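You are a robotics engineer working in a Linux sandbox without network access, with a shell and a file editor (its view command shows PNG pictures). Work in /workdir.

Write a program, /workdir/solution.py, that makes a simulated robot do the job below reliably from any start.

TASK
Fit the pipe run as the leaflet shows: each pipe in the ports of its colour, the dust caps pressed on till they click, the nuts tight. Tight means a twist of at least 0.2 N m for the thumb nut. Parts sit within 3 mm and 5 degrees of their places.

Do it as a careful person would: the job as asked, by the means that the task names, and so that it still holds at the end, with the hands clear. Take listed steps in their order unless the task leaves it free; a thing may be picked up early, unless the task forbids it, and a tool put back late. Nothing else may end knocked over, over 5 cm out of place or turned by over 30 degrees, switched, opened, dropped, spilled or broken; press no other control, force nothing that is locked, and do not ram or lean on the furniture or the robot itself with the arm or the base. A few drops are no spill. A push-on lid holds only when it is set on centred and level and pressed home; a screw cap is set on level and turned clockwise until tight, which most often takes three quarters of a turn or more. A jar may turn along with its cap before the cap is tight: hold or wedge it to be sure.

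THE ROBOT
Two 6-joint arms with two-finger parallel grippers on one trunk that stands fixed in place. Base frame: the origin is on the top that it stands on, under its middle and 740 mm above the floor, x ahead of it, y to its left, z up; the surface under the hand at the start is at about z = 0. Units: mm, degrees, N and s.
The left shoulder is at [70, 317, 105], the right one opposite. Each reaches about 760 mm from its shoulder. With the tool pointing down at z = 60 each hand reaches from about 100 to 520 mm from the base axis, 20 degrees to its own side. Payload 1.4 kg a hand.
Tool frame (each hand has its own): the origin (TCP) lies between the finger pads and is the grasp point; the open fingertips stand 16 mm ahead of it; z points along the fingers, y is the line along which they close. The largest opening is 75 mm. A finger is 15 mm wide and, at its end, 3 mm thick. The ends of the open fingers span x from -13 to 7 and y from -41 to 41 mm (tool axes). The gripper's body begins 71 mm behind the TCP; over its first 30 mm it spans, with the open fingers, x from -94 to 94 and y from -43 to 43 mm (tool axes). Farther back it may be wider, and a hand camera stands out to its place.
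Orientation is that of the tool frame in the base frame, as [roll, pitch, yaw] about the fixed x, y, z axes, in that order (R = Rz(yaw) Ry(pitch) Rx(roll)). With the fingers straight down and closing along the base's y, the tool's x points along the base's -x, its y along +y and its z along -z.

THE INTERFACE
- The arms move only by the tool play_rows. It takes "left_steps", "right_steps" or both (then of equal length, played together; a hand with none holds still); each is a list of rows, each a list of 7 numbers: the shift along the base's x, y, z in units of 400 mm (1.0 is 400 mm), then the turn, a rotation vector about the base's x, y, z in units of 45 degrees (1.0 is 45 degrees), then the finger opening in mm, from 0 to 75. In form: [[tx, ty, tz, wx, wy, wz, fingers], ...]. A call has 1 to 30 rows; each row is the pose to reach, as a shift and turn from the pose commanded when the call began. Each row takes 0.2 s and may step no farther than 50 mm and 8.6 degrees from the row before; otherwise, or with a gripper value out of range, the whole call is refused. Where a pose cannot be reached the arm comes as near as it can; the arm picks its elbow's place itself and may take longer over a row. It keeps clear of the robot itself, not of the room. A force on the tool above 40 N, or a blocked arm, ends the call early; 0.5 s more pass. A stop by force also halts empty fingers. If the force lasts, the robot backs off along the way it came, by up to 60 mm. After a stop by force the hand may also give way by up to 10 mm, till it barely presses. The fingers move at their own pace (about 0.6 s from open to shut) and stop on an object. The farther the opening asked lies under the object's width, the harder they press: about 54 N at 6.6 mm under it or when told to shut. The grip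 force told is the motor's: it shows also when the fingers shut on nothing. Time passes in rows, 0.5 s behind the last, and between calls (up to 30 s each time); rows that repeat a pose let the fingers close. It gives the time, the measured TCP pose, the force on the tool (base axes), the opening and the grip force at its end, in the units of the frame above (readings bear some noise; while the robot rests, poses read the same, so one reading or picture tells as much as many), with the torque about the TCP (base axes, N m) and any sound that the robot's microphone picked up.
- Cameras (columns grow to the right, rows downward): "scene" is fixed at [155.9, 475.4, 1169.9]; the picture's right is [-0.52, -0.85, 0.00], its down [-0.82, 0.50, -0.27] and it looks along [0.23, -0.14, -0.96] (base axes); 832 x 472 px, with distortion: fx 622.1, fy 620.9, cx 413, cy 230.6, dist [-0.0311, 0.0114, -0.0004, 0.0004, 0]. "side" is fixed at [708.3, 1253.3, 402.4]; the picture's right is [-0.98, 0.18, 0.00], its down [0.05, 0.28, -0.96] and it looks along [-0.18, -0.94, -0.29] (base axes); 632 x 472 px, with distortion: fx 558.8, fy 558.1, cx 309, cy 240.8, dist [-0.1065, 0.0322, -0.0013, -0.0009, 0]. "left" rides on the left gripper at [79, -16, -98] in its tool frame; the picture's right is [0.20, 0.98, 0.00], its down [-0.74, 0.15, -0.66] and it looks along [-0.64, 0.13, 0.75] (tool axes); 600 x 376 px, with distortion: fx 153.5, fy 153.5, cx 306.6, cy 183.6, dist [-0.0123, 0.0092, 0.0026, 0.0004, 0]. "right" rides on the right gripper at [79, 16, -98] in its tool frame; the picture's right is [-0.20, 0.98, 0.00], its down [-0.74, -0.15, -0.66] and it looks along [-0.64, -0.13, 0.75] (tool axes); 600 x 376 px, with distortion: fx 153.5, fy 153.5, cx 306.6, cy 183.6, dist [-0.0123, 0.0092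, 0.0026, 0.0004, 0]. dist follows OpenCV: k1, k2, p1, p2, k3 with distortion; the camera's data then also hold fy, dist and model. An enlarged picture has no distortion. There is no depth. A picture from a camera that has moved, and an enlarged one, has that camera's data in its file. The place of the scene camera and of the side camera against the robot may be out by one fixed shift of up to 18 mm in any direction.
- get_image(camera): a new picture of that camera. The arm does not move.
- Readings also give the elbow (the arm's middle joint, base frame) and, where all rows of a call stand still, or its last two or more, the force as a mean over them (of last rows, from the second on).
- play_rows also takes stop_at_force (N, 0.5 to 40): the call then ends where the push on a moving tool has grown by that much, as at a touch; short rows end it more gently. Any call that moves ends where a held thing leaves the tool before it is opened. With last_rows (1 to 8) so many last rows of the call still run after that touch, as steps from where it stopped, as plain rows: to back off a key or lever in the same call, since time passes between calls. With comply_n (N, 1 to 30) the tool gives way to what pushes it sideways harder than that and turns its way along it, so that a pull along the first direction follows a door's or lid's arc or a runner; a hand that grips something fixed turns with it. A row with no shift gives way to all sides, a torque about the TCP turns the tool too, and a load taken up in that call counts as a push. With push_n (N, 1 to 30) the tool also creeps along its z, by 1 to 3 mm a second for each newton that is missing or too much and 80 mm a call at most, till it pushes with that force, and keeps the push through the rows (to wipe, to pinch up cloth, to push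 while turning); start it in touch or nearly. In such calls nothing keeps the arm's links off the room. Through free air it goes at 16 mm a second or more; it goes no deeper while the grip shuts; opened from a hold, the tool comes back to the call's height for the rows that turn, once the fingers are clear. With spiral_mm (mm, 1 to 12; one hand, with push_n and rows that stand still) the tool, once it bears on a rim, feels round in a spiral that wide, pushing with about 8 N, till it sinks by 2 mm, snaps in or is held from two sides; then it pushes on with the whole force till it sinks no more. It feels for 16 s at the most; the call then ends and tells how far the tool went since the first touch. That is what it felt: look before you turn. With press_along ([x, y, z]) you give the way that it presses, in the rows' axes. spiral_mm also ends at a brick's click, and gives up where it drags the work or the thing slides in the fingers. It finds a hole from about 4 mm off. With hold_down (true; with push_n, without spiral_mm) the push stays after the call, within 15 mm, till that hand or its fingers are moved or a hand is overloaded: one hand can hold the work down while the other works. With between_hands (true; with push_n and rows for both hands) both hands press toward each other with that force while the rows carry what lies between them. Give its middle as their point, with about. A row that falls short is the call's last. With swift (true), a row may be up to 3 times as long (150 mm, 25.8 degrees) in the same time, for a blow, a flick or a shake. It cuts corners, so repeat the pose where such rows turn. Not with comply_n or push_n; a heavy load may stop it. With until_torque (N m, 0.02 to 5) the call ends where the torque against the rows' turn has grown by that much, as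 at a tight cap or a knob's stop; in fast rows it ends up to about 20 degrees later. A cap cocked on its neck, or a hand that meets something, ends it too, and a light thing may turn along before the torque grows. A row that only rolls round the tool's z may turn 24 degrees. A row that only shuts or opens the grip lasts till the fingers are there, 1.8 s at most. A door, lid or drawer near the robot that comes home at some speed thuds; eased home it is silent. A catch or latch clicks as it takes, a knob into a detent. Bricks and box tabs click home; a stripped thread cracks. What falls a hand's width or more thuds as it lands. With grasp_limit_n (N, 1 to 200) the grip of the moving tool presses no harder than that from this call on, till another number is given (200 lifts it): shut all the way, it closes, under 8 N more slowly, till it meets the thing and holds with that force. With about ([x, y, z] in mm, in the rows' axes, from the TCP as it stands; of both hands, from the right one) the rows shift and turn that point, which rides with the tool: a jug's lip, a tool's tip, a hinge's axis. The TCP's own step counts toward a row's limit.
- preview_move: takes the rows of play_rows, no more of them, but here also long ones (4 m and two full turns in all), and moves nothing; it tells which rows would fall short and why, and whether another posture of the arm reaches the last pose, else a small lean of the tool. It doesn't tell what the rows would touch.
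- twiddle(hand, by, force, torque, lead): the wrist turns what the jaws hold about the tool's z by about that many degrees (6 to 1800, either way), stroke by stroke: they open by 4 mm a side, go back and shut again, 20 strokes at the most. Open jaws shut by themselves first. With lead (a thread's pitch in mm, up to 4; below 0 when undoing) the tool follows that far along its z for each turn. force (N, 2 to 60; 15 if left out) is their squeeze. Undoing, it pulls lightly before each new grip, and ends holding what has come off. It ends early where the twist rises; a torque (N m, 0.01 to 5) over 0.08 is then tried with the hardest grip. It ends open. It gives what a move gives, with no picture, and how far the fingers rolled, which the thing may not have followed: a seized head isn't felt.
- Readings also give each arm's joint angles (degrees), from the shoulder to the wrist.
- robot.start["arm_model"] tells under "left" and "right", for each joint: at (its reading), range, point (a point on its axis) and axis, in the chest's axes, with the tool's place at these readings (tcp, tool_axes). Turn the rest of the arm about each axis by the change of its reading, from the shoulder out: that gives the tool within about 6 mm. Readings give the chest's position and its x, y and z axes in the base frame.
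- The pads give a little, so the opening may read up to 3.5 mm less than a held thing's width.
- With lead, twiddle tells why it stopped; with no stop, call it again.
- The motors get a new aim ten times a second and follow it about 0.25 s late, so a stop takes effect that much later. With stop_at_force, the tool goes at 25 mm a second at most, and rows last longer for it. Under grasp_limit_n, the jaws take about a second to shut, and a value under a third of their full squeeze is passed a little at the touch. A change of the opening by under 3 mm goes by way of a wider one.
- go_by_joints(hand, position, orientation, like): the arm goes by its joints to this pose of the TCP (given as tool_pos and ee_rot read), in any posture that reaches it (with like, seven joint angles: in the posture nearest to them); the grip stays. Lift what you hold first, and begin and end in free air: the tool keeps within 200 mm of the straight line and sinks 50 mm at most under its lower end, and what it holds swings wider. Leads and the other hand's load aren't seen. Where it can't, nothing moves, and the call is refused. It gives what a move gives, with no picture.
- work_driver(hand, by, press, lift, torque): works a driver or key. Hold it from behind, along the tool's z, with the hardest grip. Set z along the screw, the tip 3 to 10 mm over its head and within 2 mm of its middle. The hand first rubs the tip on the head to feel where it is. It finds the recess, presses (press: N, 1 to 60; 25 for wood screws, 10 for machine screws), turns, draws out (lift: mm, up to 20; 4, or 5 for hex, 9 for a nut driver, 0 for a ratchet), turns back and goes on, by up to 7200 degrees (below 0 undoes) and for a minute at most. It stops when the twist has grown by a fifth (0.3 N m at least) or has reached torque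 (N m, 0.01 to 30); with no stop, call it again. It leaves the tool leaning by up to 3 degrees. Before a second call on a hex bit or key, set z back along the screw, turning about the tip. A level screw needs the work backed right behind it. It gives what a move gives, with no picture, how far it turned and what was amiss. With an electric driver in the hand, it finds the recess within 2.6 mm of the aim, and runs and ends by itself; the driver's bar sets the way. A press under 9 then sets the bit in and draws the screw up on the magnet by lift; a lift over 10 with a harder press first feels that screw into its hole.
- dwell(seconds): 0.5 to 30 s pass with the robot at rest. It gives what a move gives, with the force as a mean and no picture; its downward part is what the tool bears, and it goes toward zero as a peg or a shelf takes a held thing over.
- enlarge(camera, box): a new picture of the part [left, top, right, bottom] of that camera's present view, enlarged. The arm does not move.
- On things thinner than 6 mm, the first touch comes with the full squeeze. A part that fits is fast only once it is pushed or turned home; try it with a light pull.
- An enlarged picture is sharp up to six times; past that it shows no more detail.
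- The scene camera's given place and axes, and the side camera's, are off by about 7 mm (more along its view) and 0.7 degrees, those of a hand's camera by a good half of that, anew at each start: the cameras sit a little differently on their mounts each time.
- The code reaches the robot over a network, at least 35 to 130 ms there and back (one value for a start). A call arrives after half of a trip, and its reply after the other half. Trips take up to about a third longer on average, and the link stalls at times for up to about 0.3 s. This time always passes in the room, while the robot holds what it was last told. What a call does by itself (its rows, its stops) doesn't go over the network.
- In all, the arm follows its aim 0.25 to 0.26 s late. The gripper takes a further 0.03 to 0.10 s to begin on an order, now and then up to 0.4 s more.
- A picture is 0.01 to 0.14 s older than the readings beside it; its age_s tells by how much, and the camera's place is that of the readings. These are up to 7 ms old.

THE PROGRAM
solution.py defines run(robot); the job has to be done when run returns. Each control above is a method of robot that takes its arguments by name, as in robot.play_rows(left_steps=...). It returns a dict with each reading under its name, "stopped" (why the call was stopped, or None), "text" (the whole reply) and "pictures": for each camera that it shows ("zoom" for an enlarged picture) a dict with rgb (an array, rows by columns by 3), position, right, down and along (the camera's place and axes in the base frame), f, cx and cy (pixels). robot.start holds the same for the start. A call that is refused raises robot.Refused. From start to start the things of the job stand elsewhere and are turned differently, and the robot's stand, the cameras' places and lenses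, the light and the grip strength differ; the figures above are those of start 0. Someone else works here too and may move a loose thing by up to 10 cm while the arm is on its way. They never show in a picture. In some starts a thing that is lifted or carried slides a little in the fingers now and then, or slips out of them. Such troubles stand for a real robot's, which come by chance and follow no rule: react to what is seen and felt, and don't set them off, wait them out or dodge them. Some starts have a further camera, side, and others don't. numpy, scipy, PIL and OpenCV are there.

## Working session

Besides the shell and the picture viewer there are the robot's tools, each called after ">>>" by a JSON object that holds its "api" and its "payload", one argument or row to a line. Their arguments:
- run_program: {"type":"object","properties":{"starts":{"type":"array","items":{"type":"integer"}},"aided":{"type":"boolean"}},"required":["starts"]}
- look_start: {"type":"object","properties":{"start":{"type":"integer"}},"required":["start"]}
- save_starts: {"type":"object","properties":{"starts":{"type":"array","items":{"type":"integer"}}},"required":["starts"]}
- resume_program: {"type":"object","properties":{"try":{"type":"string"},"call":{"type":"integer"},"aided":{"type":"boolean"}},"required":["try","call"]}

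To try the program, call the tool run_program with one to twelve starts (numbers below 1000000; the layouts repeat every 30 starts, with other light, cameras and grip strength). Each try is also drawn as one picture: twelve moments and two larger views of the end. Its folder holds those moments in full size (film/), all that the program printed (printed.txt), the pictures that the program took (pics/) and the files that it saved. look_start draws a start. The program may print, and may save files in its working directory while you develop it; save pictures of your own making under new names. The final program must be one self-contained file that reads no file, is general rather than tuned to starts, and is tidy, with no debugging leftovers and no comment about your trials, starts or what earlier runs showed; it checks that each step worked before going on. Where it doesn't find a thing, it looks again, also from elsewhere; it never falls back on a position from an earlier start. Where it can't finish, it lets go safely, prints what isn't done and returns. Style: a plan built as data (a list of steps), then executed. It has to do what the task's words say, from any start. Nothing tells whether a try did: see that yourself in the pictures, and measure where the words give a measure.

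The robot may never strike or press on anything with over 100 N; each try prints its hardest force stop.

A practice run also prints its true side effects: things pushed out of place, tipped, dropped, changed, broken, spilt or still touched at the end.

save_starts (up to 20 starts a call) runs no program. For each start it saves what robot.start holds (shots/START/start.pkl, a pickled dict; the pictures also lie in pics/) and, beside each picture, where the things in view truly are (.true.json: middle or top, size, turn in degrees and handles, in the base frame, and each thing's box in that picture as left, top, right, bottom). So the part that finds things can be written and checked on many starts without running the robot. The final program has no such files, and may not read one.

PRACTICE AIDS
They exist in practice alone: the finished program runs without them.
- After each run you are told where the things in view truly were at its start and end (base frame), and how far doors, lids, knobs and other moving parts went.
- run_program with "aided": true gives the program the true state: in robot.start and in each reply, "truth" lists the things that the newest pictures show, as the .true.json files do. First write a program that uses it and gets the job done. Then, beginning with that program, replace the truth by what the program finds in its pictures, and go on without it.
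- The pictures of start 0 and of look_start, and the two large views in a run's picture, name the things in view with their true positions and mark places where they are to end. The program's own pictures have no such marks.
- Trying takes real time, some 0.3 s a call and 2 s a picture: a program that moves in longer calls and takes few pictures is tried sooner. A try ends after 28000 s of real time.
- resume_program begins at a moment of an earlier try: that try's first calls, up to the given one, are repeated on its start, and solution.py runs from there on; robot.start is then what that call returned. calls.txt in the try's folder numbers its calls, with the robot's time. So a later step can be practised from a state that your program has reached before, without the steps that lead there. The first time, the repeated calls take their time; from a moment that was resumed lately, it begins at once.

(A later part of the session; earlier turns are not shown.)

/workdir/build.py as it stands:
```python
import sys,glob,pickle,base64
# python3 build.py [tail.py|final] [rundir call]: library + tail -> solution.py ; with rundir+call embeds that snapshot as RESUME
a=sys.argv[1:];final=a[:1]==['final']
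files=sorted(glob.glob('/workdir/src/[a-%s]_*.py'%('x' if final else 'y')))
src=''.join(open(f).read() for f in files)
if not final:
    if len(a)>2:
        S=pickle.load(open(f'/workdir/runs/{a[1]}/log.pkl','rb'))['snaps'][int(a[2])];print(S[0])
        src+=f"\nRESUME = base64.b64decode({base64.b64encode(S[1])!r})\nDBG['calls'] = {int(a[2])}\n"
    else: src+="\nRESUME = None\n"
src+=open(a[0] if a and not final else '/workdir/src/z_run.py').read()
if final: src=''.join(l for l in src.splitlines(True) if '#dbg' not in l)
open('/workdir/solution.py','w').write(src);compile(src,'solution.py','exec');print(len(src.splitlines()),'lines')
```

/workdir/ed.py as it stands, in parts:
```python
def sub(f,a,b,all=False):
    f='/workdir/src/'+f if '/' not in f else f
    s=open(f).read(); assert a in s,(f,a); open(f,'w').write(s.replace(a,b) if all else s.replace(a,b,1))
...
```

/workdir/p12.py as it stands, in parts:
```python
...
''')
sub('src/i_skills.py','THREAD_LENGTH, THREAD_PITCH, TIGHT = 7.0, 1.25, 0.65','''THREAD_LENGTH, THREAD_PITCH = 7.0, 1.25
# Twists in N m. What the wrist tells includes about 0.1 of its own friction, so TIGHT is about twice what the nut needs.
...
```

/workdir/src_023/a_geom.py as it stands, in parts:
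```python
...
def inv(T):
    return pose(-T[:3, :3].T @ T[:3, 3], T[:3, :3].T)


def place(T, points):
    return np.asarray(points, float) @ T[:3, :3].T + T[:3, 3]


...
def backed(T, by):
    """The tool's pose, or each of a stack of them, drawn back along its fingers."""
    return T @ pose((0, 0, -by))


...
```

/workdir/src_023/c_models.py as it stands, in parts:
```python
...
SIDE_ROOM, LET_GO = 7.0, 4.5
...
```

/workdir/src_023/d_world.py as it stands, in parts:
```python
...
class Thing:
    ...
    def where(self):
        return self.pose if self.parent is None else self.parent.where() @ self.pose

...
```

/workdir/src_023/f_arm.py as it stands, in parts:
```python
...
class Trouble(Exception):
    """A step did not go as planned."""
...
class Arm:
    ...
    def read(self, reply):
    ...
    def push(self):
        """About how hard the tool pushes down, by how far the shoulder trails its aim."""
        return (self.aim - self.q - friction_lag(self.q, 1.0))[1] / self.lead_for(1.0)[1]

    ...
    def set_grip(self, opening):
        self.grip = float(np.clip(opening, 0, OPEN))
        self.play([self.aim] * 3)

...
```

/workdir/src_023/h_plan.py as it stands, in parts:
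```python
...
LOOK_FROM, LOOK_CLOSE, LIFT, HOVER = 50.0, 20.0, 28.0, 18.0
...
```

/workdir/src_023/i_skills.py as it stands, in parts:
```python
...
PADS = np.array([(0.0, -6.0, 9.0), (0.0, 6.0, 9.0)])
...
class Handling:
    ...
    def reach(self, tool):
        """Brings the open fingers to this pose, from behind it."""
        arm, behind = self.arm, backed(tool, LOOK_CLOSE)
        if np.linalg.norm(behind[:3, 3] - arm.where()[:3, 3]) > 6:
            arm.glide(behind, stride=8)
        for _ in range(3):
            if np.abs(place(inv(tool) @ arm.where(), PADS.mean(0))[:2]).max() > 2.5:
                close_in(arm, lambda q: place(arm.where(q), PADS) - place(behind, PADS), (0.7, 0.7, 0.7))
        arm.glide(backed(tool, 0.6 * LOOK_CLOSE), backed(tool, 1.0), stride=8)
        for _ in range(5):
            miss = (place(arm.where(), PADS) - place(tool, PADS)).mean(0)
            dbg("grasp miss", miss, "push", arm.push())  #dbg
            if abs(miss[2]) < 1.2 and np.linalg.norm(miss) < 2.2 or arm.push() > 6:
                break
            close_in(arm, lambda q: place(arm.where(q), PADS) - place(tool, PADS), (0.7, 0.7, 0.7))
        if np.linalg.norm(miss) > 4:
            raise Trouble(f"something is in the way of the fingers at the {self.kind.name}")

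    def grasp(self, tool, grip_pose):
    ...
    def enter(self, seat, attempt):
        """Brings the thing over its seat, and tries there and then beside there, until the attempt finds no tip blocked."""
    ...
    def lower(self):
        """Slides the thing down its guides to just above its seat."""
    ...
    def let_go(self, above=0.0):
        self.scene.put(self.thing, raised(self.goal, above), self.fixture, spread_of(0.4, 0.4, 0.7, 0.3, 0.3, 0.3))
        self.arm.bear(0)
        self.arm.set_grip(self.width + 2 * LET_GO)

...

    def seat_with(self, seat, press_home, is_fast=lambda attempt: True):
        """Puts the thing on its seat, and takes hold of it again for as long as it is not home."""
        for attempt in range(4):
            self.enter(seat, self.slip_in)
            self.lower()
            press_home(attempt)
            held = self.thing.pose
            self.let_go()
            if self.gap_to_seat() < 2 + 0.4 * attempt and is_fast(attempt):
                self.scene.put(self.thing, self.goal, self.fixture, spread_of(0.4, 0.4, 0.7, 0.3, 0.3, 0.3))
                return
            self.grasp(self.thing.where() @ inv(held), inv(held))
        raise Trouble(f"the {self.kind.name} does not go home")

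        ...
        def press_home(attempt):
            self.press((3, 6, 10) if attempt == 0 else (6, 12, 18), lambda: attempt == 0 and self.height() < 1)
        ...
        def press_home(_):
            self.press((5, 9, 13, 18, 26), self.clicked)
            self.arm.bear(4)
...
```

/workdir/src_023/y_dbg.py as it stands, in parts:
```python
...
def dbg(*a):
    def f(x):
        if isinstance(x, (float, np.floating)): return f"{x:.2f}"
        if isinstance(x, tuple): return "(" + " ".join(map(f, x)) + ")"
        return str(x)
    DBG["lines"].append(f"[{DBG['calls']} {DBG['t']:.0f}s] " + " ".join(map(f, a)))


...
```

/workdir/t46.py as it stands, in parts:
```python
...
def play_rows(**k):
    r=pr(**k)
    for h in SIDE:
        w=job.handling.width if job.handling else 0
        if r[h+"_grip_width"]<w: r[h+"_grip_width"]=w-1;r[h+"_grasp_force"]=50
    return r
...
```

```bash
cd /workdir && cat > t69.py <<'E'
import glob,re,collections,numpy as np
cnt=collections.Counter()
for f in sorted(glob.glob('runs/02[03]_start*/log.txt')+glob.glob('runs/019_start*/log.txt')):
    seq=[]
    for l in open(f):
        if 'grasp miss' in l:
            m=np.array(re.search(r'miss \[([^\]]*)\]',l).group(1).split(),float);seq.append((l.split()[0],m,float(l.split()[-1])))
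        elif seq:
            cnt[len(seq)]+=1
            if len(seq)>=5: print(f[5:-8],seq[0][0],' '.join('%.1f/%.1f(%.0f)'%(np.hypot(*m[:2]),m[2],p) for _,m,p in seq),l.split(']',1)[1][:60].strip())
            seq=[]
print(sorted(cnt.items()))
E
python3 t69.py | cut -c1-220
```

```text
019_start10 [374 2.6/2.5(1) 2.6/3.7(1) 2.0/-1.9(-0) 2.2/-0.6(-6) 0.5/-0.4(-6) closed 21.50 50.50 off [-0.6  -0.    0.03  0.   -0.13 -0.
019_start10 [803 1.5/3.7(1) 0.4/-2.5(-0) 2.2/-1.9(-9) 1.8/-1.8(-10) 1.4/-0.7(-11) closed 25.40 49.70 off [-1.32  0.   -0.62  0.   -0.64 -0.
019_start31 [300 1.1/2.0(0) 0.2/-1.9(-0) 0.2/-1.7(-8) 0.2/-1.6(-9) 0.1/-1.2(-10) closed 21.40 50.80 off [-0.11 -0.   -1.15  0.   -0.16  0.
019_start31 [657 1.6/-1.5(-1) 1.3/-1.2(-8) 0.7/-1.3(-8) 0.8/-1.3(-9) 0.6/-0.5(-9) closed 11.30 51.20 off [ 0.29 -0.   -0.51  0.06  0.26 -0.
019_start33 [1034 4.0/1.1(1) 0.4/-4.5(-1) 1.6/-3.6(-8) 1.9/-3.2(-9) 0.8/1.1(-8) closed 25.80 55.90 off [-0.36  0.    1.35 -0.   -0.09 -0.
019_start36 [222 0.8/2.1(1) 0.8/-2.3(0) 0.7/-1.8(-8) 0.7/-1.8(-9) 1.1/-0.5(-9) closed 21.70 53.10 off [ 0.33  0.   -0.52 -0.    0.09  0.
019_start36 [451 1.7/1.9(-0) 2.4/3.7(0) 1.7/-2.8(-1) 1.6/-2.3(-7) 1.2/-1.8(-7) closed 21.50 52.90 off [-0.43  0.   -0.66  0.    0.14  0.
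019_start36 [1070 0.9/1.9(1) 1.0/-1.6(-1) 0.2/-1.4(-9) 0.1/-1.3(-10) 0.1/-1.3(-11) closed 25.30 53.00 off [ 0.58 -0.    1.31  0.    0.11 -0.
019_start43 [137 0.9/2.0(0) 1.0/-1.9(-0) 1.0/-1.8(-8) 1.1/-1.2(-8) 0.5/-1.6(-8) closed 16.80 60.40 off [-1.76 -0.   -0.75 -0.   -0.26  0.
019_start43 [586 0.6/1.4(-0) 0.4/-1.9(-2) 0.4/-1.9(-10) 0.4/-1.9(-12) 0.1/0.0(-12) closed 10.90 60.00 off [ 0.07  0.    0.03  0.02 -0.18 -0.
019_start45 [165 2.1/1.5(1) 2.7/2.5(1) 0.6/-2.5(0) 0.6/-1.9(-7) 0.2/-2.0(-7) closed 17.00 56.60 off [-1.73 -0.   -1.36 -0.   -0.2   0.
019_start45 [644 3.5/0.7(1) 1.0/-1.6(-0) 0.4/-1.6(-8) 0.1/-1.6(-9) 0.0/-1.2(-10) closed 21.00 56.70 off [-0.08  0.    0.04  0.    0.98 -0.
019_start46 [645 2.2/1.2(1) 1.5/-2.0(0) 0.3/-1.7(-7) 0.1/-1.7(-8) 0.1/-1.6(-9) closed 20.70 54.20 off [ 0.41 -0.    0.74 -0.    0.6   0.
019_start48 [164 0.6/2.1(1) 1.3/-2.9(-1) 0.7/-2.6(-10) 0.7/-1.5(-11) 0.5/1.1(-10) closed 16.90 58.30 off [ 0.34  0.    1.09 -0.    0.14  0.
019_start48 [416 2.4/1.4(-0) 2.2/-2.1(-0) 0.1/-1.3(-7) 0.1/-1.3(-8) 0.6/-0.9(-8) closed 17.00 58.00 off [ 0.3   0.   -0.93 -0.   -0.64  0.
019_start48 [1129 0.4/2.4(1) 0.5/-1.2(1) 0.2/-1.3(-8) 0.7/-1.3(-9) 0.6/-0.7(-9) closed 25.60 58.10 off [-0.64 -0.   -0.65  0.   -0.01  0.
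019_start48 [1324 1.0/2.8(1) 1.2/-4.9(-0) 0.8/-3.9(-8) 0.4/-2.4(-9) 0.3/0.9(-9) closed 25.90 57.50 off [ 0.39 -0.    0.8   0.    0.32  0.
019_start60 [132 0.7/1.9(-1) 0.6/1.6(0) 1.4/-2.8(-1) 1.3/-2.5(-9) 1.2/-2.3(-10) closed 16.70 53.40 off [-0.48 -0.   -0.49 -0.   -0.49  0.
019_start60 [566 1.6/-1.4(2) 2.9/0.3(-1) 1.2/-1.2(-5) 2.1/-5.9(-5) 3.2/-0.4(-6) closed 10.80 54.20 off [-1.13  0.   -3.25  3.33  0.77 -0.
019_start60 [725 4.6/-2.3(2) 4.2/0.2(-7) 4.0/1.4(-7) 2.0/1.1(-1) 1.1/0.8(-0) closed 21.70 53.90 off [0.79 0.   0.41 0.   1.36 0.  ]
019_start60 [1119 2.3/1.4(-0) 1.3/-1.8(-1) 0.1/-1.4(-7) 0.2/-1.3(-7) 0.3/-1.2(-8) turned twist 0.13 M [0.06, 0.13, 0.12] 25.90 32.80
020_start61 [220 1.5/1.9(2) 1.0/-1.6(1) 0.7/-1.5(-9) 0.6/-1.2(-10) 0.1/1.1(-9) closed 21.80 51.20 off [ 0.11 -0.    1.05  0.    0.42  0.
020_start61 [264 2.3/2.5(1) 2.4/-2.5(0) 2.0/-2.1(-9) 0.5/-1.6(-10) 0.3/-0.2(-10) closed 21.70 50.90 off [ 0.2   0.   -0.19  0.    0.42 -0.
020_start62 [193 1.3/1.9(2) 1.0/-1.8(1) 4.5/5.8(-7) 0.4/1.9(-1) 1.5/-1.4(-1) closed 16.90 55.10 off [ 0.78  0.   -0.75 -0.   -0.2  -0.
020_start62 [368 1.8/1.2(1) 0.9/-1.8(-0) 0.3/-2.2(-8) 0.7/-1.8(-9) 0.7/-0.9(-9) closed 11.00 55.10 off [-0.54  0.   -0.76  0.26 -0.37 -0.
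020_start62 [668 0.5/1.8(-1) 1.3/1.7(1) 0.3/-1.5(-1) 1.5/-1.5(-10) 0.2/-0.8(-10) closed 20.90 55.10 off [-0.04  0.   -0.8  -0.   -0.41  0.
020_start62 [812 1.5/1.9(-1) 3.1/-2.2(-2) 3.4/-2.4(-9) 1.1/-2.2(-10) 2.0/-1.9(-11) closed 26.10 54.60 off [-1.84  0.   -0.85  0.   -0.79 -0.
020_start62 [1017 1.4/2.2(-1) 1.2/1.9(-1) 2.8/-3.8(-1) 2.0/-3.1(-7) 1.2/-2.6(-7) closed 26.00 54.80 off [-1.15 -0.   -1.42  0.   -0.54 -0.
020_start65 [271 0.5/1.9(1) 0.2/-1.4(-0) 0.5/-1.4(-9) 0.5/-1.4(-10) 0.4/-0.9(-10) closed 21.70 50.30 off [ 0.18  0.   -0.97 -0.    0.02 -0.
020_start65 [1027 2.3/-1.1(-6) 1.4/-1.2(-33) 1.4/-1.2(-44) 1.4/-1.2(-56) 1.3/-1.2(-67) closed 25.40 51.10 off [ 0.53  0.   -1.12 -0.   -0.18 -0.
020_start65 [1060 5.4/-6.3(2) 3.2/-2.5(-9) 1.4/-1.5(-8) 1.4/-1.7(-8) 3.2/-1.5(-8) closed 26.10 51.10 off [-0.29  0.   -2.26 -0.    5.74  0.
020_start67 [156 1.7/2.7(-0) 2.0/2.4(-0) 1.3/1.9(0) 2.7/-2.3(-0) 0.3/-0.2(-7) closed 16.80 51.10 off [ 0.14  0.   -0.32  0.   -0.14  0.
020_start67 [279 0.9/2.3(1) 1.1/-2.0(1) 0.6/-1.8(-9) 0.5/-1.8(-9) 0.9/-1.0(-10) closed 21.60 51.40 off [ 0.44  0.   -1.02 -0.    0.56  0.
020_start67 [322 0.5/1.6(1) 0.5/-1.8(-0) 0.6/-1.7(-9) 0.4/-1.6(-10) 0.4/-1.0(-11) closed 10.80 50.80 off [-0.29 -0.   -0.99  0.24 -0.34 -0.
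020_start67 [364 1.3/2.6(1) 1.1/-3.0(-0) 0.7/-2.9(-10) 0.6/-2.3(-11) 0.9/2.5(-9) closed 10.70 50.90 off [ 0.24  0.    1.43 -0.35  0.04  0.
020_start67 [408 2.6/-3.9(-1) 0.0/-3.6(-7) 0.1/-3.6(-9) 0.4/3.2(-8) 0.0/2.2(-0) closed 11.00 51.20 off [ 0.13  0.    1.12  0.21 -0.13  0.
020_start67 [450 1.0/1.5(1) 1.4/-3.7(-0) 0.8/-3.2(-8) 0.3/-2.7(-10) 0.3/1.3(-9) closed 21.70 50.90 off [-2.22 -0.   -1.59  0.   -0.07 -0.
020_start67 [787 0.4/1.9(0) 1.0/-2.7(-1) 0.5/-2.7(-7) 0.4/-2.8(-8) 2.8/-3.2(-9) TROUBLE Trouble something is in the way of the fingers at t
020_start68 [991 1.1/1.6(0) 1.0/-2.4(-0) 0.5/-2.0(-7) 0.5/-1.6(-7) 0.3/-1.1(-8) closed 25.80 53.70 off [-0.77 -0.   -0.84  0.    0.16 -0.
020_start69 [1066 2.2/2.5(-2) 1.8/-2.9(-3) 5.1/6.3(-8) 0.2/-2.3(-4) 0.7/-0.9(-9) closed 26.10 59.60 off [-0.49 -0.   -0.77  0.   -1.08 -0.
020_start70 [143 0.7/1.5(1) 0.8/-1.8(-0) 0.8/-1.8(-8) 1.2/-1.8(-9) 1.1/-0.5(-9) closed 10.90 49.70 off [ 0.88  0.   -0.49 -0.15  0.6  -0.
020_start70 [289 1.7/2.5(-0) 1.0/2.2(0) 2.5/0.2(-0) 2.7/1.0(-6) 1.1/0.4(-6) closed 21.40 50.10 off [ 0.96  0.   -0.35  0.    0.26 -0.
020_start71 [279 0.2/3.6(0) 0.3/3.1(2) 0.3/3.0(3) 2.0/2.2(4) 2.2/-3.2(3) closed 21.40 57.60 off [-2.04 -0.   -2.62  0.   -1.01  0.
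020_start72 [579 1.9/2.6(0) 1.2/-1.9(-0) 0.6/-1.8(-8) 2.5/-2.1(-9) 2.1/-1.7(-9) closed 10.90 60.00 off [-0.59  0.   -1.26 -0.69  0.23  0.
020_start72 [621 2.0/2.4(2) 0.9/-4.0(1) 0.5/-3.1(-8) 0.4/-1.7(-9) 0.4/0.4(-8) closed 21.80 60.10 off [-0.04  0.    0.38 -0.    0.32  0.
020_start77 [1059 4.5/1.9(6) 1.5/-4.2(5) 1.3/2.4(-4) 4.7/-3.5(0) 0.9/3.0(-5) closed 26.00 58.40 off [-4.38 -0.   -1.01 -0.    3.11  0.
020_start79 [70 2.1/0.9(2) 2.5/-2.7(1) 0.1/-1.5(-7) 0.1/-1.3(-8) 0.9/-1.1(-8) closed 16.90 54.60 off [-1.15  0.   -0.79 -0.    0.03  0.
020_start79 [634 1.9/3.2(-1) 1.6/2.8(1) 1.3/-1.8(0) 1.0/-2.1(-8) 0.2/-0.8(-8) closed 21.10 55.10 off [-0.58  0.   -0.68  0.    0.3  -0.
020_start79 [896 1.4/2.6(1) 1.2/-2.1(0) 0.6/-1.4(-7) 0.4/-1.6(-8) 0.3/-0.4(-8) closed 25.50 54.50 off [-0.46 -0.   -0.29 -0.    0.12  0.
020_start90 [456 1.2/2.3(0) 1.0/-3.8(-1) 0.3/-3.4(-8) 0.6/-1.9(-8) 0.2/-0.8(-8) closed 11.10 54.40 off [-0.27 -0.   -0.79  0.2   0.21 -0.
020_start90 [644 1.2/2.7(1) 1.0/-3.6(0) 0.7/-3.9(0) 0.5/-2.1(-5) 0.2/0.6(-5) closed 11.40 54.30 off [-0.01 -0.    0.27  2.5   0.33 -0.
020_start90 [1223 2.4/-3.9(-1) 2.2/-3.7(-8) 0.2/-3.0(-9) 0.1/-2.8(-10) 0.7/-1.2(-10) closed 25.20 54.00 off [-1.01 -0.   -0.88 -0.   -0.01  0.
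023_start100 [519 0.7/1.4(-0) 1.3/1.2(1) 0.6/-1.3(-0) 0.4/-1.2(-8) 0.9/-1.3(-9) closed 11.40 50.00 off [ 0.54 -0.    1.18 -0.06  0.02  0.
023_start100 [1044 3.9/-4.2(-1) 0.8/-2.8(-8) 0.0/-2.5(-8) 1.1/-2.2(-9) 1.0/2.6(-8) closed 25.40 50.40 off [-0.97  0.    0.34  0.    0.27 -0.
023_start103 [241 0.8/2.1(1) 1.1/-2.6(0) 0.7/-1.8(-7) 0.6/-1.7(-7) 1.4/-0.9(-8) closed 16.50 59.70 off [ 0.15  0.   -1.35 -0.    0.61  0.
023_start103 [375 1.4/3.0(1) 1.3/-2.9(-0) 0.5/-2.3(-9) 0.5/-1.7(-9) 0.6/2.2(-9) closed 16.70 59.80 off [-0.13 -0.    1.72  0.   -0.42  0.
023_start103 [675 1.6/3.6(-1) 1.8/3.9(0) 0.8/1.8(0) 0.8/-3.1(-0) 0.7/-2.3(-7) closed 21.80 60.50 off [-1.65 -0.   -1.18  0.   -0.14 -0.
023_start103 [885 1.1/2.1(1) 0.8/-2.8(-0) 0.6/-2.6(-8) 0.9/-2.4(-8) 0.8/0.5(-8) closed 25.80 59.90 off [ 0.79  0.    0.32  0.    0.38 -0.
023_start103 [1225 1.3/2.2(1) 0.9/-2.1(0) 0.8/-1.6(-7) 0.5/-1.4(-8) 0.4/-1.4(-8) closed 25.60 59.60 off [-0.86  0.   -1.14 -0.    0.1  -0.
023_start104 [455 1.5/1.9(-0) 2.7/1.6(1) 0.6/-1.3(-0) 0.6/-1.3(-9) 0.1/1.4(-7) closed 11.00 56.20 off [0.86 0.   1.2  0.33 0.26 0.  ]
023_start104 [863 0.8/1.9(1) 0.3/-2.1(-1) 0.2/-1.7(-9) 1.3/-1.6(-10) 0.6/0.8(-10) closed 25.90 56.00 off [-0.42 -0.    0.96 -0.   -0.15  0.
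023_start105 [163 1.0/1.7(-0) 0.4/-1.9(-1) 1.2/-1.8(-8) 0.9/-1.6(-9) 0.7/-1.6(-10) closed 16.80 57.40 off [-0.1  -0.    0.92  0.   -0.15 -0.
023_start105 [458 1.5/2.4(2) 2.0/-5.0(0) 0.3/-3.7(-8) 0.6/-1.7(-8) 1.0/-0.5(-9) closed 11.00 57.30 off [ 0.07  0.   -0.21  0.16 -0.15 -0.
023_start107 [86 0.3/1.5(1) 1.0/-1.7(-0) 0.7/-1.4(-10) 0.7/-1.4(-11) 0.2/-0.3(-12) closed 16.90 58.40 off [-0.2   0.   -0.28  0.    0.03 -0.
023_start93 [74 2.6/1.7(2) 2.6/-2.1(0) 2.1/-1.7(-10) 0.4/-1.6(-11) 1.0/0.8(-10) closed 16.60 56.00 off [ 0.67  0.    0.81 -0.    0.57  0.
023_start93 [404 0.4/2.4(0) 2.3/3.6(1) 0.4/-1.6(0) 2.8/10.7(-7) 0.2/5.2(2) TROUBLE Trouble something is in the way of the fingers at t
023_start94 [643 1.3/2.9(1) 0.4/-1.5(0) 0.3/-1.4(-7) 1.3/-1.4(-8) 1.1/-0.6(-8) closed 21.00 59.40 off [-1.23  0.   -0.22  0.   -0.36 -0.
023_start95 [277 0.6/2.2(1) 1.2/-1.6(-0) 0.9/-1.6(-9) 0.5/-1.4(-10) 0.3/0.3(-9) closed 16.90 50.90 off [-0.09  0.    0.27 -0.    0.17 -0.
023_start95 [369 0.8/1.4(-0) 2.8/1.4(1) 2.3/0.5(1) 1.9/-1.8(-0) 0.8/-1.8(-9) closed 21.70 50.60 off [-0.18  0.   -0.53 -0.   -0.25  0.
023_start95 [910 2.6/1.2(2) 2.0/-2.9(0) 0.2/-3.1(-9) 0.1/-1.8(-10) 0.1/2.6(-8) closed 26.10 51.00 off [ 0.64  0.    2.47  0.    0.88 -0.
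023_start96 [292 0.5/1.8(1) 0.6/-2.0(-0) 0.4/-1.9(-8) 0.2/-1.6(-9) 0.1/-1.6(-10) closed 21.70 53.00 off [ 0.07  0.    1.99 -0.   -0.02  0.
023_start98 [468 1.3/3.1(-1) 1.2/2.9(1) 1.0/2.9(4) 0.6/2.7(6) 0.5/2.2(7) closed 10.90 54.40 off [-0.51 -0.    2.23 -0.39 -0.05  0.
023_start98 [1128 2.4/2.3(1) 2.2/-3.2(0) 1.0/-2.2(-7) 0.9/-1.8(-7) 0.3/-1.8(-8) closed 25.50 53.70 off [-1.4  -0.   -0.91  0.    0.63 -0.
023_start99 [102 0.4/1.7(-0) 1.0/-1.9(-1) 0.4/-1.3(-8) 0.0/-1.2(-8) 0.1/-1.1(-8) closed 16.40 59.50 off [-0.12 -0.   -1.08 -0.   -0.22 -0.
023_start99 [527 1.3/1.3(1) 1.8/-2.3(-1) 0.7/-2.4(-10) 0.4/-1.3(-11) 0.2/2.1(-8) closed 10.90 59.80 off [ 0.14  0.    1.95 -0.31  0.66  0.
023_start99 [653 1.6/1.2(1) 0.2/1.3(1) 0.6/-2.9(0) 0.4/-2.0(-7) 0.1/-1.7(-8) closed 21.70 60.20 off [ 0.3  -0.   -0.18  0.    0.17 -0.
[(1, 304), (2, 380), (3, 93), (4, 54), (5, 76)]
```

```bash
cd /workdir && cat > p15.py <<'E'
from ed import sub
f='src/i_skills.py'
sub(f,'''        arm, behind = self.arm, backed(tool, LOOK_CLOSE)
        if np.linalg.norm(behind''','''        arm, behind = self.arm, backed(tool, LOOK_CLOSE)

        def miss():
            return (place(arm.where(), PADS) - place(tool, PADS)).mean(0)
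        if np.linalg.norm(behind''')
sub(f,'''        for _ in range(5):
            miss = (place(arm.where(), PADS) - place(tool, PADS)).mean(0)
            dbg("grasp miss", miss, "push", arm.push())  #dbg
            if abs(miss[2]) < 1.2 and np.linalg.norm(miss) < 2.2 or arm.push() > 6:
                break
''','''        for slack in (0.0, 0.2, 0.6, 0.9, 1.2, 1.5):
            dbg("grasp miss", miss(), "push", arm.push())  #dbg
            if abs(miss()[2]) < 1.2 + slack and np.linalg.norm(miss()) < 2.2 + slack or arm.push() > 6:
                break
''')
sub(f,'''        if np.linalg.norm(miss) > 4:
            raise Trouble(f"something is in the way of the fingers at the {self.kind.name}")
''','''        if np.linalg.norm(miss()) > 4:
            raise Trouble(f"the fingers do not get to the {self.kind.name}")
''')
sub(f,'''    def seat_with(self, seat,''','''    def take_again(self, held):
        """Closes on the thing as it was held before. If the fingers do not get there, it stays where it is."""
        try:
            self.grasp(self.thing.where() @ inv(held), inv(held))
        except Trouble as trouble:
            dbg("TROUBLE again", trouble)  #dbg
            if isinstance(trouble, Lost):
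                raise
            self.arm.set_grip(self.width + 2 * LET_GO)

    def seat_with(self, seat,''')
sub(f,'''            self.enter(seat, self.slip_in)
            self.lower()
            press_home(attempt)
            held = self.thing.pose
            self.let_go()
''','''            if self.thing.parent is self.arm:
                self.enter(seat, self.slip_in)
                self.lower()
                press_home(attempt)
                held = self.thing.pose
                self.let_go()
''')
sub(f,'''            self.grasp(self.thing.where() @ inv(held), inv(held))
        raise Trouble(f"the {self.kind.name} does not go home")''','''            self.take_again(held)
        raise Trouble(f"the {self.kind.name} does not go home")''')
E
python3 p15.py && diff src_023/i_skills.py src/i_skills.py; cat t21.py; cat src/d_world.py | sed -n 1,126p
```

```text
74a75,77
> 
>         def miss():
>             return (place(arm.where(), PADS) - place(tool, PADS)).mean(0)
81,84c84,86
<         for _ in range(5):
<             miss = (place(arm.where(), PADS) - place(tool, PADS)).mean(0)
<             dbg("grasp miss", miss, "push", arm.push())  #dbg
<             if abs(miss[2]) < 1.2 and np.linalg.norm(miss) < 2.2 or arm.push() > 6:
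---
>         for slack in (0.0, 0.2, 0.6, 0.9, 1.2, 1.5):
>             dbg("grasp miss", miss(), "push", arm.push())  #dbg
>             if abs(miss()[2]) < 1.2 + slack and np.linalg.norm(miss()) < 2.2 + slack or arm.push() > 6:
87,88c89,90
<         if np.linalg.norm(miss) > 4:
<             raise Trouble(f"something is in the way of the fingers at the {self.kind.name}")
---
>         if np.linalg.norm(miss()) > 4:
>             raise Trouble(f"the fingers do not get to the {self.kind.name}")
279a282,291
>     def take_again(self, held):
>         """Closes on the thing as it was held before. If the fingers do not get there, it stays where it is."""
>         try:
>             self.grasp(self.thing.where() @ inv(held), inv(held))
>         except Trouble as trouble:
>             dbg("TROUBLE again", trouble)  #dbg
>             if isinstance(trouble, Lost):
>                 raise
>             self.arm.set_grip(self.width + 2 * LET_GO)
> 
283,287c295,300
<             self.enter(seat, self.slip_in)
<             self.lower()
<             press_home(attempt)
<             held = self.thing.pose
<             self.let_go()
---
>             if self.thing.parent is self.arm:
>                 self.enter(seat, self.slip_in)
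>                 self.lower()
>                 press_home(attempt)
>                 held = self.thing.pose
>                 self.let_go()
291c304
<             self.grasp(self.thing.where() @ inv(held), inv(held))
---
>             self.take_again(held)
# dry run of the skills with the kinematic mock and vision switched off
from t19 import *
exec(open('src/z_run.py').read())
real_fit=fit_body
fit_body=lambda v,s,g,*a,**k: Fit(g,np.eye(6),1.,50.)
import t19,dev;dev.fit_body=fit_body
for s in map(int,sys.argv[1:]):
    job=true_job(s,Fitter);m=job.arms[0].robot._robot
    for a in job.arms: m.q[a.hand]=a.q.copy();a.anchor()
    Lookout.correct=lambda *a,**k:True;Seeker.seek=lambda *a:None
    Arm.twist=lambda a:0.7*(a.grip==0);Handling.catch_thread=(lambda old:lambda h,a:old(h,a)&False)(Handling.catch_thread)
    pr=m.play_rows
    def play_rows(**k):
        r=pr(**k)
        for h in SIDE:
            w=job.handling.width if job.handling else 0
            if r[h+"_grip_width"]<w: r[h+"_grip_width"]=w-1;r[h+"_grasp_force"]=50
        r['text']='heard: snap';return r
    m.play_rows=play_rows;os.chdir('/tmp');t0=time.time()
    try:
      for _,seats,skill in PLAN:
        for seat in seats:
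            if any(p.kind is seat.kind and p.parent is None for p in job.parts): m.cur=seat.kind;job.fill(seat,skill)
    except Exception: print(traceback.format_exc()[-900:])
    open('/tmp/dry.txt','w').write('\n'.join(DBG['lines']));print(s,m.t,m.n,time.time()-t0,[l[:150] for l in DBG['lines'] if 'TROUBLE' in l or 'RIM' in l][:5]);DBG['lines'].clear();os.chdir('/workdir')


# ---------------------------------------------------------------- what is known of the scene

# What lies between an arm's readings and the truth, with the usual value and spread of each term.
FOOT, ZEROS, SAG, TIP, MOUNT, LOCAL = slice(0, 6), slice(6, 11), slice(11, 14), slice(14, 17), slice(17, 23), slice(23, 29)
ARM_TERMS = np.array([3, -3, -3, -0.15, -1, 0, 0, 0.3, 0, 0, 0, 0.055, 0.03, 0.3, -1, 0, -2, 1, 0, 3] + [0] * 9, float)
ARM_SPREAD = np.array([9, 5, 3.5, 0.4, 0.6, 0.5, 0.8, 0.8, 3, 2, 3.5, 0.03, 0.06, 0.15, 1.5, 1.5, 1.5,
                       5, 5, 5, 0.35, 0.35, 0.35, 1.0, 1.0, 1.0, 0.25, 0.25, 0.25])


def joint_errors(q, terms):
    shoulder, elbow, wrist = terms[SAG]
    return np.r_[0, terms[ZEROS]] + weight_torques(q) * (0, shoulder, elbow, wrist, wrist, 0)


def arm_ends(hand, terms):
    """The poses that go before and behind the nominal chain."""
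    foot = arm_foot(hand)
    return pose(foot) @ nudge(terms[FOOT]) @ pose(-foot), pose(terms[TIP]) @ nudge(terms[LOCAL])


class Thing:
    """Its pose is given in its parent: an arm's tool, another thing, or the bench for None.

    A part that has been examined from all round may lie any way up."""

    def __init__(self, kind, T, parent=None):
        self.kind, self.pose, self.parent = kind, T, parent
        self.slot, self.fitted, self.examined = None, False, False

    def where(self):
        return self.pose if self.parent is None else self.parent.where() @ self.pose

    def solids(self):
        return self.kind.details if self.examined else self.kind.solids


class Scene:
    """Keeps the things' poses and the arms' calibration, as one Kalman filter over all that the hand cameras see."""

    def __init__(self, arms):
        self.arms, self.things = arms, []
        for k, arm in enumerate(arms):
            arm.slot = slice(k * len(ARM_TERMS), (k + 1) * len(ARM_TERMS))
        self.cover = np.diag(np.tile(ARM_SPREAD ** 2, len(arms)))

    def put(self, thing, T, parent, spread):
        """Adds the thing, or forgets what was known of it, and gives it this pose."""
        if thing.slot is None:
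            thing.slot = slice(len(self.cover), len(self.cover) + 6)
            self.cover = np.pad(self.cover, (0, 6))
        if thing not in self.things:
            self.things.append(thing)
        thing.pose, thing.parent = T, parent
        self.cover[thing.slot, :] = self.cover[:, thing.slot] = 0
        self.cover[thing.slot, thing.slot] = spread
        return thing

    def loosen(self, thing, spread):
        self.cover[thing.slot, thing.slot] += spread

    def drop(self, thing):
        self.things.remove(thing)
        if thing.slot.stop == len(self.cover):
            self.cover, thing.slot = self.cover[:-6, :-6].copy(), None

    def drift(self, arm):
        """The part of the calibration that holds only nearby fades with the way gone since the last look."""
        gone = nudge_of(inv(arm.last_look) @ arm.where())
        keep = 0.95 * np.exp(-np.linalg.norm(gone[:3]) / 120 - np.linalg.norm(gone[3:]) / 25)
        local = np.arange(len(self.cover))[arm.slot][LOCAL]
        arm.terms[LOCAL] *= keep
        self.cover[local, :] *= keep
        self.cover[:, local] *= keep
        self.cover[local, local] += (1 - keep ** 2) * ARM_SPREAD[LOCAL] ** 2
        arm.last_look = arm.where()

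    def sensitivity(self, arm, thing):
        """How the thing seems nudged, as this arm's camera sees it, by an error in each term of the filter."""
        H, back = np.zeros((6, len(self.cover))), inv(thing.where()) @ arm.camera()
        owners = [thing]
        while owners[-1].parent is not None:
            owners.append(owners[-1].parent)
        for owner in owners:
            if isinstance(owner, Thing) and owner.slot is not None:
                H[:, owner.slot] = carry_over(inv(thing.where()) @ owner.where())
        for moved in self.arms:
            if moved is arm or moved in owners:
                for k in range(len(ARM_TERMS)):
                    moved.terms[k] += 0.01
                    H[:, moved.slot.start + k] = nudge_of(back @ inv(arm.camera()) @ thing.where()) / 0.01
                    moved.terms[k] -= 0.01
        return H

    def in_view(self, arm, but=None):
        """All else that is known, as a list of (solids, pose)."""
        others = [(t.kind.solids, t.where()) for t in self.things if t is not but and t.kind is not ROOM]
        return others + self.robot_solids(arm) * (but is None or but.kind.name != "fingers")

    def robot_solids(self, arm, q=None):
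        """The whole robot as a list of (solids, pose), with this arm at the readings q if they are given."""
        return [(POLE, np.eye(4))] + [part for each in self.arms for part in each.solids(q if each is arm else None)]

    def view(self, arm, picture, but=None):
        return View(picture, arm.camera(), self.in_view(arm, but))

    def measure(self, arm, thing, picture, start=None):
        H = self.sensitivity(arm, thing)
        spread = H @ self.cover @ H.T + spread_of(0.02, 0.02, 0.02, 0.005, 0.005, 0.005)
        fit = fit_body([self.view(arm, picture, thing)], thing.solids(), thing.where(), spread, start=start)
        fit.sensitivity, fit.spread = H, spread
        return fit

    def accept(self, arm, thing, fit):
        seen = inv(arm.camera()) @ fit.pose
        gain = self.cover @ fit.sensitivity.T @ np.linalg.inv(fit.spread)
        for _ in range(3):
            change = gain @ nudge_of(inv(thing.where()) @ arm.camera() @ seen)
            for each in self.arms:
                each.terms += change[each.slot]
            for each in self.things:
                each.pose = each.pose @ nudge(change[each.slot])
        left = np.linalg.inv(np.linalg.inv(fit.spread) + 0.3 * fit.info)
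        self.cover -= gain @ (fit.spread - left) @ gain.T
        self.cover = (self.cover + self.cover.T) / 2
```

```bash
cd /workdir && python3 build.py && sed 's/^    m.play_rows=play_rows;/    import dev as _d\n    og,ore=Handling.gap_to_seat,Handling.reach\n    def gap(h):\n        g=og(h);h.n=getattr(h,"n",0)+1;return 2.3 if h.kind.stand and h.n==1 else 2.6 if h.kind.name.startswith("blue") and h.n==2 else g\n    def reach(h,t):\n        ore(h,t)\n        if getattr(h,"n",0)==1 and h.kind.name[:4] in("yell","blue"): raise Trouble("forced")\n    Handling.gap_to_seat,Handling.reach=gap,reach\n    m.play_rows=play_rows;/' t21.py > t70.py && timeout 400 python3 t70.py 3 | cut -c1-400; grep -E "SEATED|TROUBLE|closed" /tmp/dry.txt | sed -n 12,34p | cut -c1-110
```

```text
2788 lines
                                ~~~~~~~~^^^^^^^^^^^^
  File "/workdir/src/i_skills.py", line 489, in fill
    if self.advance(seat, skill):
       ~~~~~~~~~~~~^^^^^^^^^^^^^
  File "/workdir/src/i_skills.py", line 474, in advance
    skill(self.handling, seat)
    ~~~~~^^^^^^^^^^^^^^^^^^^^^
  File "/workdir/src/i_skills.py", line 310, in push_on
    self.seat_with(seat, press_home)
    ~~~~~~~~~~~~~~^^^^^^^^^^^^^^^^^^
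  File "/workdir/src/i_skills.py", line 296, in seat_with
    self.enter(seat, self.slip_in)
    ~~~~~~~~~~^^^^^^^^^^^^^^^^^^^^
  File "/workdir/src/i_skills.py", line 210, in enter
    self.take_aim()
    ~~~~~~~~~~~~~^^
  File "/workdir/src/i_skills.py", line 158, in take_aim
    if self.check_hold():
       ~~~~~~~~~~~~~~~^^
  File "/workdir/src/i_skills.py", line 115, in check_hold
    raise Lost(f"the {self.kind.name} slipped out")
dev.Lost: the black block slipped out

3 420.19999999999186 285 84.10057139396667 ['[51 54s] TROUBLE Lost the black block slipped out', '[67 74s] TROUBLE Lost the black block slipped out', '[131 137s] TROUBLE Lost the black block slipped out', '[147 156s] TROUBLE Lost the black block slipped out', '[210 218s] TROUBLE Lost the black block slipped out']
[175 177s] closed 21.00 50 off [-0.66 -0.    0.74  0.   -0.09  0.  ]
[205 211s] closed 21.00 50 off [-0.62  0.    0.48  0.   -0.09 -0.  ]
[210 218s] TROUBLE Lost the black block slipped out
[221 230s] closed 21.00 50 off [ 0.29  0.    0.78 -0.    0.01 -0.  ]
[226 236s] TROUBLE Lost the black block slipped out
[254 257s] closed 21.00 50 off [-0.66 -0.    0.74  0.   -0.09  0.  ]
[285 294s] closed 21.00 50 off [ 0.43  0.    1.   -0.    0.07 -0.  ]
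[290 301s] TROUBLE Lost the black block slipped out
[302 314s] closed 21.00 50 off [-0.49 -0.    0.71 -0.   -0.02  0.  ]
[334 351s] closed 21.00 50 off [-0.48 -0.    0.95  0.   -0.04  0.  ]
[339 358s] TROUBLE Lost the black block slipped out
[367 379s] closed 21.00 50 off [-0.64 -0.    0.74  0.   -0.09  0.  ]
[397 413s] closed 21.00 50 off [-0.61  0.    0.48 -0.   -0.1   0.  ]
[402 420s] TROUBLE Lost the black block slipped out
```

```bash
cd /workdir && python3 - <<'E'
for f in ('t21.py','t70.py'):
    s=open(f).read()
    s=s.replace("    def play_rows(**k):\n        r=pr(**k)\n","    gj=m.go_by_joints\n    def play_rows(**k):\n        r=(gj if 'position' in k else pr)(**k)\n").replace("m.play_rows=play_rows;","m.play_rows=m.go_by_joints=play_rows;")
    open(f,'w').write(s)
E
timeout 500 python3 t70.py 3 | cut -c1-400; grep -E "SEATED|TROUBLE|closed" /tmp/dry.txt | sed -n 5,24p | cut -c1-110
```

```text
3 1617.6000000001684 796 104.79993295669556 ['[158 164s] TROUBLE again forced', '[200 208s] TROUBLE again forced', '[408 438s] TROUBLE Trouble no free way for the left arm', '[412 442s] TROUBLE Trouble no free way for the left arm']
[87 91s] closed 21.00 50 off [-1.32 -0.    0.29 -0.   -0.07  0.  ]
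[120 125s] SEATED black block [ 0. -0.]
[129 134s] closed 11.00 50 off [ 0.16  0.    0.56 -0.06 -0.05 -0.  ]
[156 161s] SEATED yellow pipe [0. 0.]
[158 164s] TROUBLE again forced
[162 167s] SEATED yellow pipe [0. 0.]
[170 177s] closed 11.00 50 off [ 0.52  0.    0.22 -0.1  -0.11 -0.  ]
[198 205s] SEATED blue pipe [0. 0.]
[200 208s] TROUBLE again forced
[204 211s] SEATED blue pipe [0. 0.]
[207 214s] closed 11.00 50 off [-0.47  0.    0.55 -0.08 -0.02  0.  ]
[217 224s] SEATED blue pipe [0. 0.]
[228 241s] closed 11.00 50 off [-0.61 -0.    0.69 -0.04 -0.07  0.  ]
[256 268s] SEATED red pipe [0. 0.]
[259 272s] closed 11.00 50 off [-0.65 -0.    0.59 -0.09  0.01  0.  ]
[269 282s] SEATED red pipe [0. 0.]
[281 302s] closed 21.00 50 off [-1.21  0.    0.15  0.   -0.13 -0.  ]
[312 334s] SEATED brown block [ 0. -0.]
[322 345s] closed 21.00 50 off [-0.28 -0.    0.75  0.    0.04 -0.  ]
[355 379s] SEATED brown block [ 0. -0.]
```

```bash
cd /workdir && grep -n -B8 -A12 "408 438s. TROUBLE" /tmp/dry.txt | cut -c1-200; cat src/e_space.py
```

```text
234-[398 428s] step -2.00 miss [-0.21  0.21 -1.54 -0.22  1.   -2.38] lag [-0.28  1.13  0.44 -0.44 -0.68 -0.58] F [0 0 0] push -0.17
235-[399 428s] hold across 0.00 sup 1.00 [0. 0. 0. 0. 0. 0.] 
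236-[400 430s] press 6 [-11.15  -4.75 -20.18 -11.69  -3.31 -38.1 ] F [0 0 0] push -0.34 ['heard: snap', 'heard: snap', 'heard: snap', 'heard: snap', 'heard: snap', 'heard: snap', 'heard: snap', 'heard
237-[401 431s] press 12 [ -33.97  -14.98  -55.85  -38.43  -13.9  -107.01] F [0 0 0] push -0.32 ['heard: snap', 'heard: snap', 'heard: snap', 'heard: snap', 'heard: snap', 'heard: snap', 'heard: snap',
238-[402 432s] press 18 [ -65.33  -28.19 -103.02  -80.04  -32.03 -195.08] F [0 0 0] push -0.29 ['heard: snap', 'heard: snap', 'heard: snap', 'heard: snap', 'heard: snap', 'heard: snap', 'heard: snap',
239-[407 437s] SEATED purple pipe [0. 0.]
240-[407 437s] plan green pipe 0 direct left 4.86 first None
241-[407 437s] carry green pipe left 0 [  0. -24.   0.] [-80.85   0.     6.39] from [342. 169.  67.] to [ 292. -221.   82.] tilt 0.00
242:[408 438s] TROUBLE Trouble no free way for the left arm
243-[411 441s] plan green pipe 0 direct left 5.52 first None
244-[411 441s] carry green pipe left 0 [  0. -24.   0.] [-94.85   0.     6.39] from [342. 169.  67.] to [ 292. -221.   82.] tilt 0.00
245-[412 442s] TROUBLE Trouble no free way for the left arm
246-[415 445s] plan green pipe 0 direct left 5.85 first None
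247-[415 445s] carry green pipe left 0 [  0. -32.   0.] [-81.71   0.     5.94] from [342. 169.  67.] to [ 292. -221.   82.] tilt 0.00
248-[422 453s] grasp miss [-1.1  -0.27  0.41] push 0.00
249-[423 454s] closed 11.00 50 off [-0.71  0.    0.93 -0.06 -0.08 -0.  ]
250-[425 456s] hold across 0.00 sup 1.00 [0. 0. 0. 0. 0. 0.] 
251-[425 456s] off plan [-0.72  0.01  0.93 -0.06 -0.08 -0.  ] room [42.19 34.51] gap [ 7.34 19.27 70.56]
252-[429 463s] hold across 0.00 sup 1.00 [0. 0. 0. 0. 0. 0.] 
253-[432 464s] hold across 0.00 sup 1.00 [0. 0. 0. 0. 0. 0.] 
254-[434 465s] step 18.00 miss [ 0.06  0.89 20.18  0.06  1.08 20.02] lag [-0.26  1.03  0.43 -0.74 -0.77  0.52] F [0 0 0] push -0.20


# ---------------------------------------------------------------- keeping clear

POLE = [post(-8, 0, 0, 75, 56), Rod((-8, 0, 0), (-110, 0, 800), 34)]
ARM_FOOT = [box((-33, 43), (-105, 105), (0, 63)), post(0, 0, 0, 145, 53)]
# From the most careful to the boldest: the berth given to the arms' feet, and how much less than usual to what is by the fingers.
CAUTIONS = ((11.0, 0.0), (5.0, 0.0), (-1.0, 0.0), (-8.0, 0.0), (-8.0, 3.0), (-8.0, 6.0))
JOINT_WEIGHTS = np.array([1.0, 1.3, 1.0, 0.6, 0.6, 0.3])


class Obstacles:
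    """Boxes and cylinders, from a list of (solids, pose, the berth that they are to be given)."""

    def __init__(self, scene):
        parts = [(T, berth, *solid.bounds()) for solids, T, berth in scene for solid in solids]
        parts = [(T @ inner, half, is_round, berth) for T, berth, inner, half, is_round in parts if half.min() > 0.6]
        self.frames, self.half, self.round, self.berth = (np.array(column) for column in zip(*parts))

    def distances(self, points, rows=slice(None)):
        """From each obstacle to each point."""
        frames, half = self.frames[rows], self.half[rows, None, :]
        local = np.abs((points - frames[:, None, :3, 3]) @ frames[:, :3, :3])
        is_round = self.round[rows]
        local[is_round, :, 0] = np.hypot(local[is_round, :, 0], local[is_round, :, 1])
        local -= half
        local[is_round, :, 1] = -99
        return np.sqrt((np.maximum(local, 0) ** 2).sum(-1)) + np.minimum(local.max(-1), 0) - self.berth[rows, None]

    def gap(self, balls, enough=25.0):
        """The least gap to any of the balls, if under enough."""
        middle = balls[:, :3].mean(0)
        reach = (np.linalg.norm(balls[:, :3] - middle, axis=1) + balls[:, 3]).max()
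        near = np.nonzero(self.distances(middle[None])[:, 0] < reach + enough)[0]
        return min(enough, (self.distances(balls[:, :3], near) - balls[:, 3]).min()) if len(near) else enough


def place_balls(T, balls):
    return np.c_[place(T, balls[:, :3]), balls[:, 3]]


def berth_of(scene, thing):
    """A loose thing is less well known than a fitted one, and a pipe that stands outside the tray topples at a touch."""
    if thing.parent is not None or thing.kind is FIXTURE:
        return 4.0 * (thing.kind is LEAFLET)
    T, trays = thing.where(), [t.where() for t in scene.things if t.kind is TRAY]
    stowed = any((np.abs(place(inv(tray) @ T, thing.kind.tips)[:, :2]) < TRAY.high[:2]).all() for tray in trays)
    return 9.0 if thing.kind.stand and tilt_of(T) < 30 and not stowed else 2.0


class Space:
    """The room that one arm has while the other rests, with its fingers at some opening and perhaps a load between them."""

    def __init__(self, scene, arm, opening, ignore=(), load=None, caution=CAUTIONS[0]):
        self.arm, (foot_berth, self.leeway) = arm, caution
        around = [(t.kind.solids, t.where(), berth_of(scene, t)) for t in scene.things if t not in ignore and t.parent is not arm]
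        around += [(POLE, np.eye(4), 6.0)]
        for each in scene.arms:
            around.append((ARM_FOOT, arm_ends(each.hand, each.terms)[0] @ pose(arm_foot(each.hand)), foot_berth))
            if each is not arm:
                tool = each.where(each.rest)
                balls = np.vstack([each.link_balls(each.rest), place_balls(tool, gripper_balls(each.hand, 0)[-6:])])
                around += [([post(x, y, z - r, z + r, r) for x, y, z, r in balls], np.eye(4), 20.0),
                           ([box((-94, 12), (-50, 50), (-90, 16))], tool, 20.0)]
        self.obstacles = Obstacles(around)
        balls = gripper_balls(arm.hand, opening)
        self.corners = balls[(balls[:, 2] > 15) | (balls[:, 2] < -55)]
        self.groups = [balls[balls[:, 2] > -20], balls[balls[:, 2] <= -20]] + ([] if load is None else [load])

    def gaps(self, q):
        """The room around the fingers, that around the rest of the arm with its load, and the height over the bench."""
        T, links = self.arm.where(q), self.arm.link_balls(q)
        fingers, *rest = [place_balls(T, balls) for balls in self.groups]
        hand = np.vstack([fingers] + rest)
        own = np.linalg.norm(hand[::3, None, :3] - links[None, :4, :3], axis=-1) - hand[::3, None, 3] - links[:4, 3]
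        bulk = min([own.min()] + [self.obstacles.gap(balls) for balls in rest + [links[2:]]])
        return np.array([self.obstacles.gap(fingers) + self.leeway, bulk, (hand[:, 2] - hand[:, 3]).min()])

    def gap(self, q):
        """The room for travel, for which a third of the height over the bench counts."""
        return (self.gaps(q) * (1, 1, 1 / 3)).min() if joint_room(q) > -1 else -99.0

    def open_between(self, a, b, margin):
        steps = self.arm.rows_between(a, b, 22.0, 6.0)[:-1]
        return all(self.gap(q) >= margin for q in steps[len(steps) // 2::-1] + steps[len(steps) // 2 + 1:]) if steps else True

    def gate(self, q):
        """Readings a little above or behind q at which the arm has room all round, or as much as can be had."""
        T, first = self.arm.where(q), self.gap(q)
        best, most = q, first
        for by in (12, 25, 45, 70):
            for other in self.arm.joints(np.array([raised(T, by), backed(T, by)])):
                if most < 16 and self.gap(other) > most + 2 and self.open_between(q, other, first - 1):
                    best, most = other, self.gap(other)
        return best

    def route(self, start, goal):
        """Joint readings to pass on a short way from start to goal that keeps clear of everything."""
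        room = max(2.0, min(self.gap(start), self.gap(goal)) - 1.5)
        for margin in (min(room, 14.0), min(room, 7.0), 2.0):
            way = self.by_stopovers(start, goal, margin) or self.by_trees(start, goal, margin)
            if way:
                return way
        raise Trouble(f"no free way for the {self.arm.hand} arm")

    def stopovers(self, start, goal):
        """Postures raised above the straight way and drawn in toward the arm's foot."""
        hand, found = self.arm.hand, []
        for share in (0.0, 0.5, 1.0):
            q = start + share * (goal - start)
            T, inward = forward(hand, q), -turn((0, 0, q[0]))[:, 0]
            found += [inverse(hand, shifted(T, up * UP + back * inward)) for up in (25, 55, 95, 150) for back in (0, 70, 160)]
            found.append(np.r_[q[0], HOME[1:5], q[5]])
        return [np.clip(q, JOINT_LOW + 3, JOINT_HIGH - 3) for q in found if np.isfinite(q).all()]

    def by_stopovers(self, start, goal, margin):
        """The straight way if it is free, or else the shortest free one over some stopovers, or None."""
        if self.open_between(start, goal, margin):
            return [goal]
        nodes = np.array([start, goal] + [q for q in self.stopovers(start, goal) if self.gap(q) >= margin + 4])
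        lengths, checked = np.linalg.norm((nodes[:, None] - nodes) * JOINT_WEIGHTS, axis=-1) + 4, set()
        for _ in range(60):
            before, way = dijkstra(lengths, indices=0, return_predecessors=True)[1], [1]
            if before[1] < 0:
                break
            while way[0] != 0:
                way.insert(0, before[way[0]])
            for i, j in zip(way, way[1:]):
                if (i, j) not in checked and not self.open_between(nodes[i], nodes[j], margin):
                    lengths[i, j] = lengths[j, i] = np.inf
                    break
                checked.add((i, j))
            else:
                return list(nodes[way[1:]])
        return None

    def by_trees(self, start, goal, margin):
        """A way found by growing a tree of free ways from each end toward postures drawn at random, or None."""
        chance, likely, trees = np.random.default_rng(0), self.stopovers(start, goal), ([[start]], [[goal]])

        def is_free(q):
            wrist = chain(self.arm.hand, q)[1][4] - arm_foot(self.arm.hand)
            return wrist @ turn((0, 0, q[0]))[:, 0] > 70 and self.gap(q) >= margin + 1

        def grow(tree, target):
            way = min(tree, key=lambda each: np.linalg.norm((each[-1] - target) * JOINT_WEIGHTS))
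            tree.append(way + list(itertools.takewhile(is_free, self.arm.rows_between(way[-1], target, 22.0, 6.0)))[-1:])
            return tree[-1][-1]
        for attempt in range(500):
            first, second = trees[::(-1) ** attempt]
            target = likely[chance.integers(len(likely))] + chance.normal(0, (25, 14, 16, 22, 14, 60))
            reached = grow(first, np.clip(target, JOINT_LOW + 6, JOINT_HIGH - 6))
            if np.allclose(grow(second, reached), reached):
                return self.shortened(trees[0][-1] + trees[1][-1][-2::-1], margin)
        return None

    def shortened(self, way, margin):
        """The readings of a way after its first, without those that can be passed by."""
        if len(way) < 3:
            return way[1:]
        onward = next((k for k in range(len(way) - 1, 1, -1) if self.open_between(way[0], way[k], margin)), 1)
        return [way[onward]] + self.shortened(way[onward:], margin)
```

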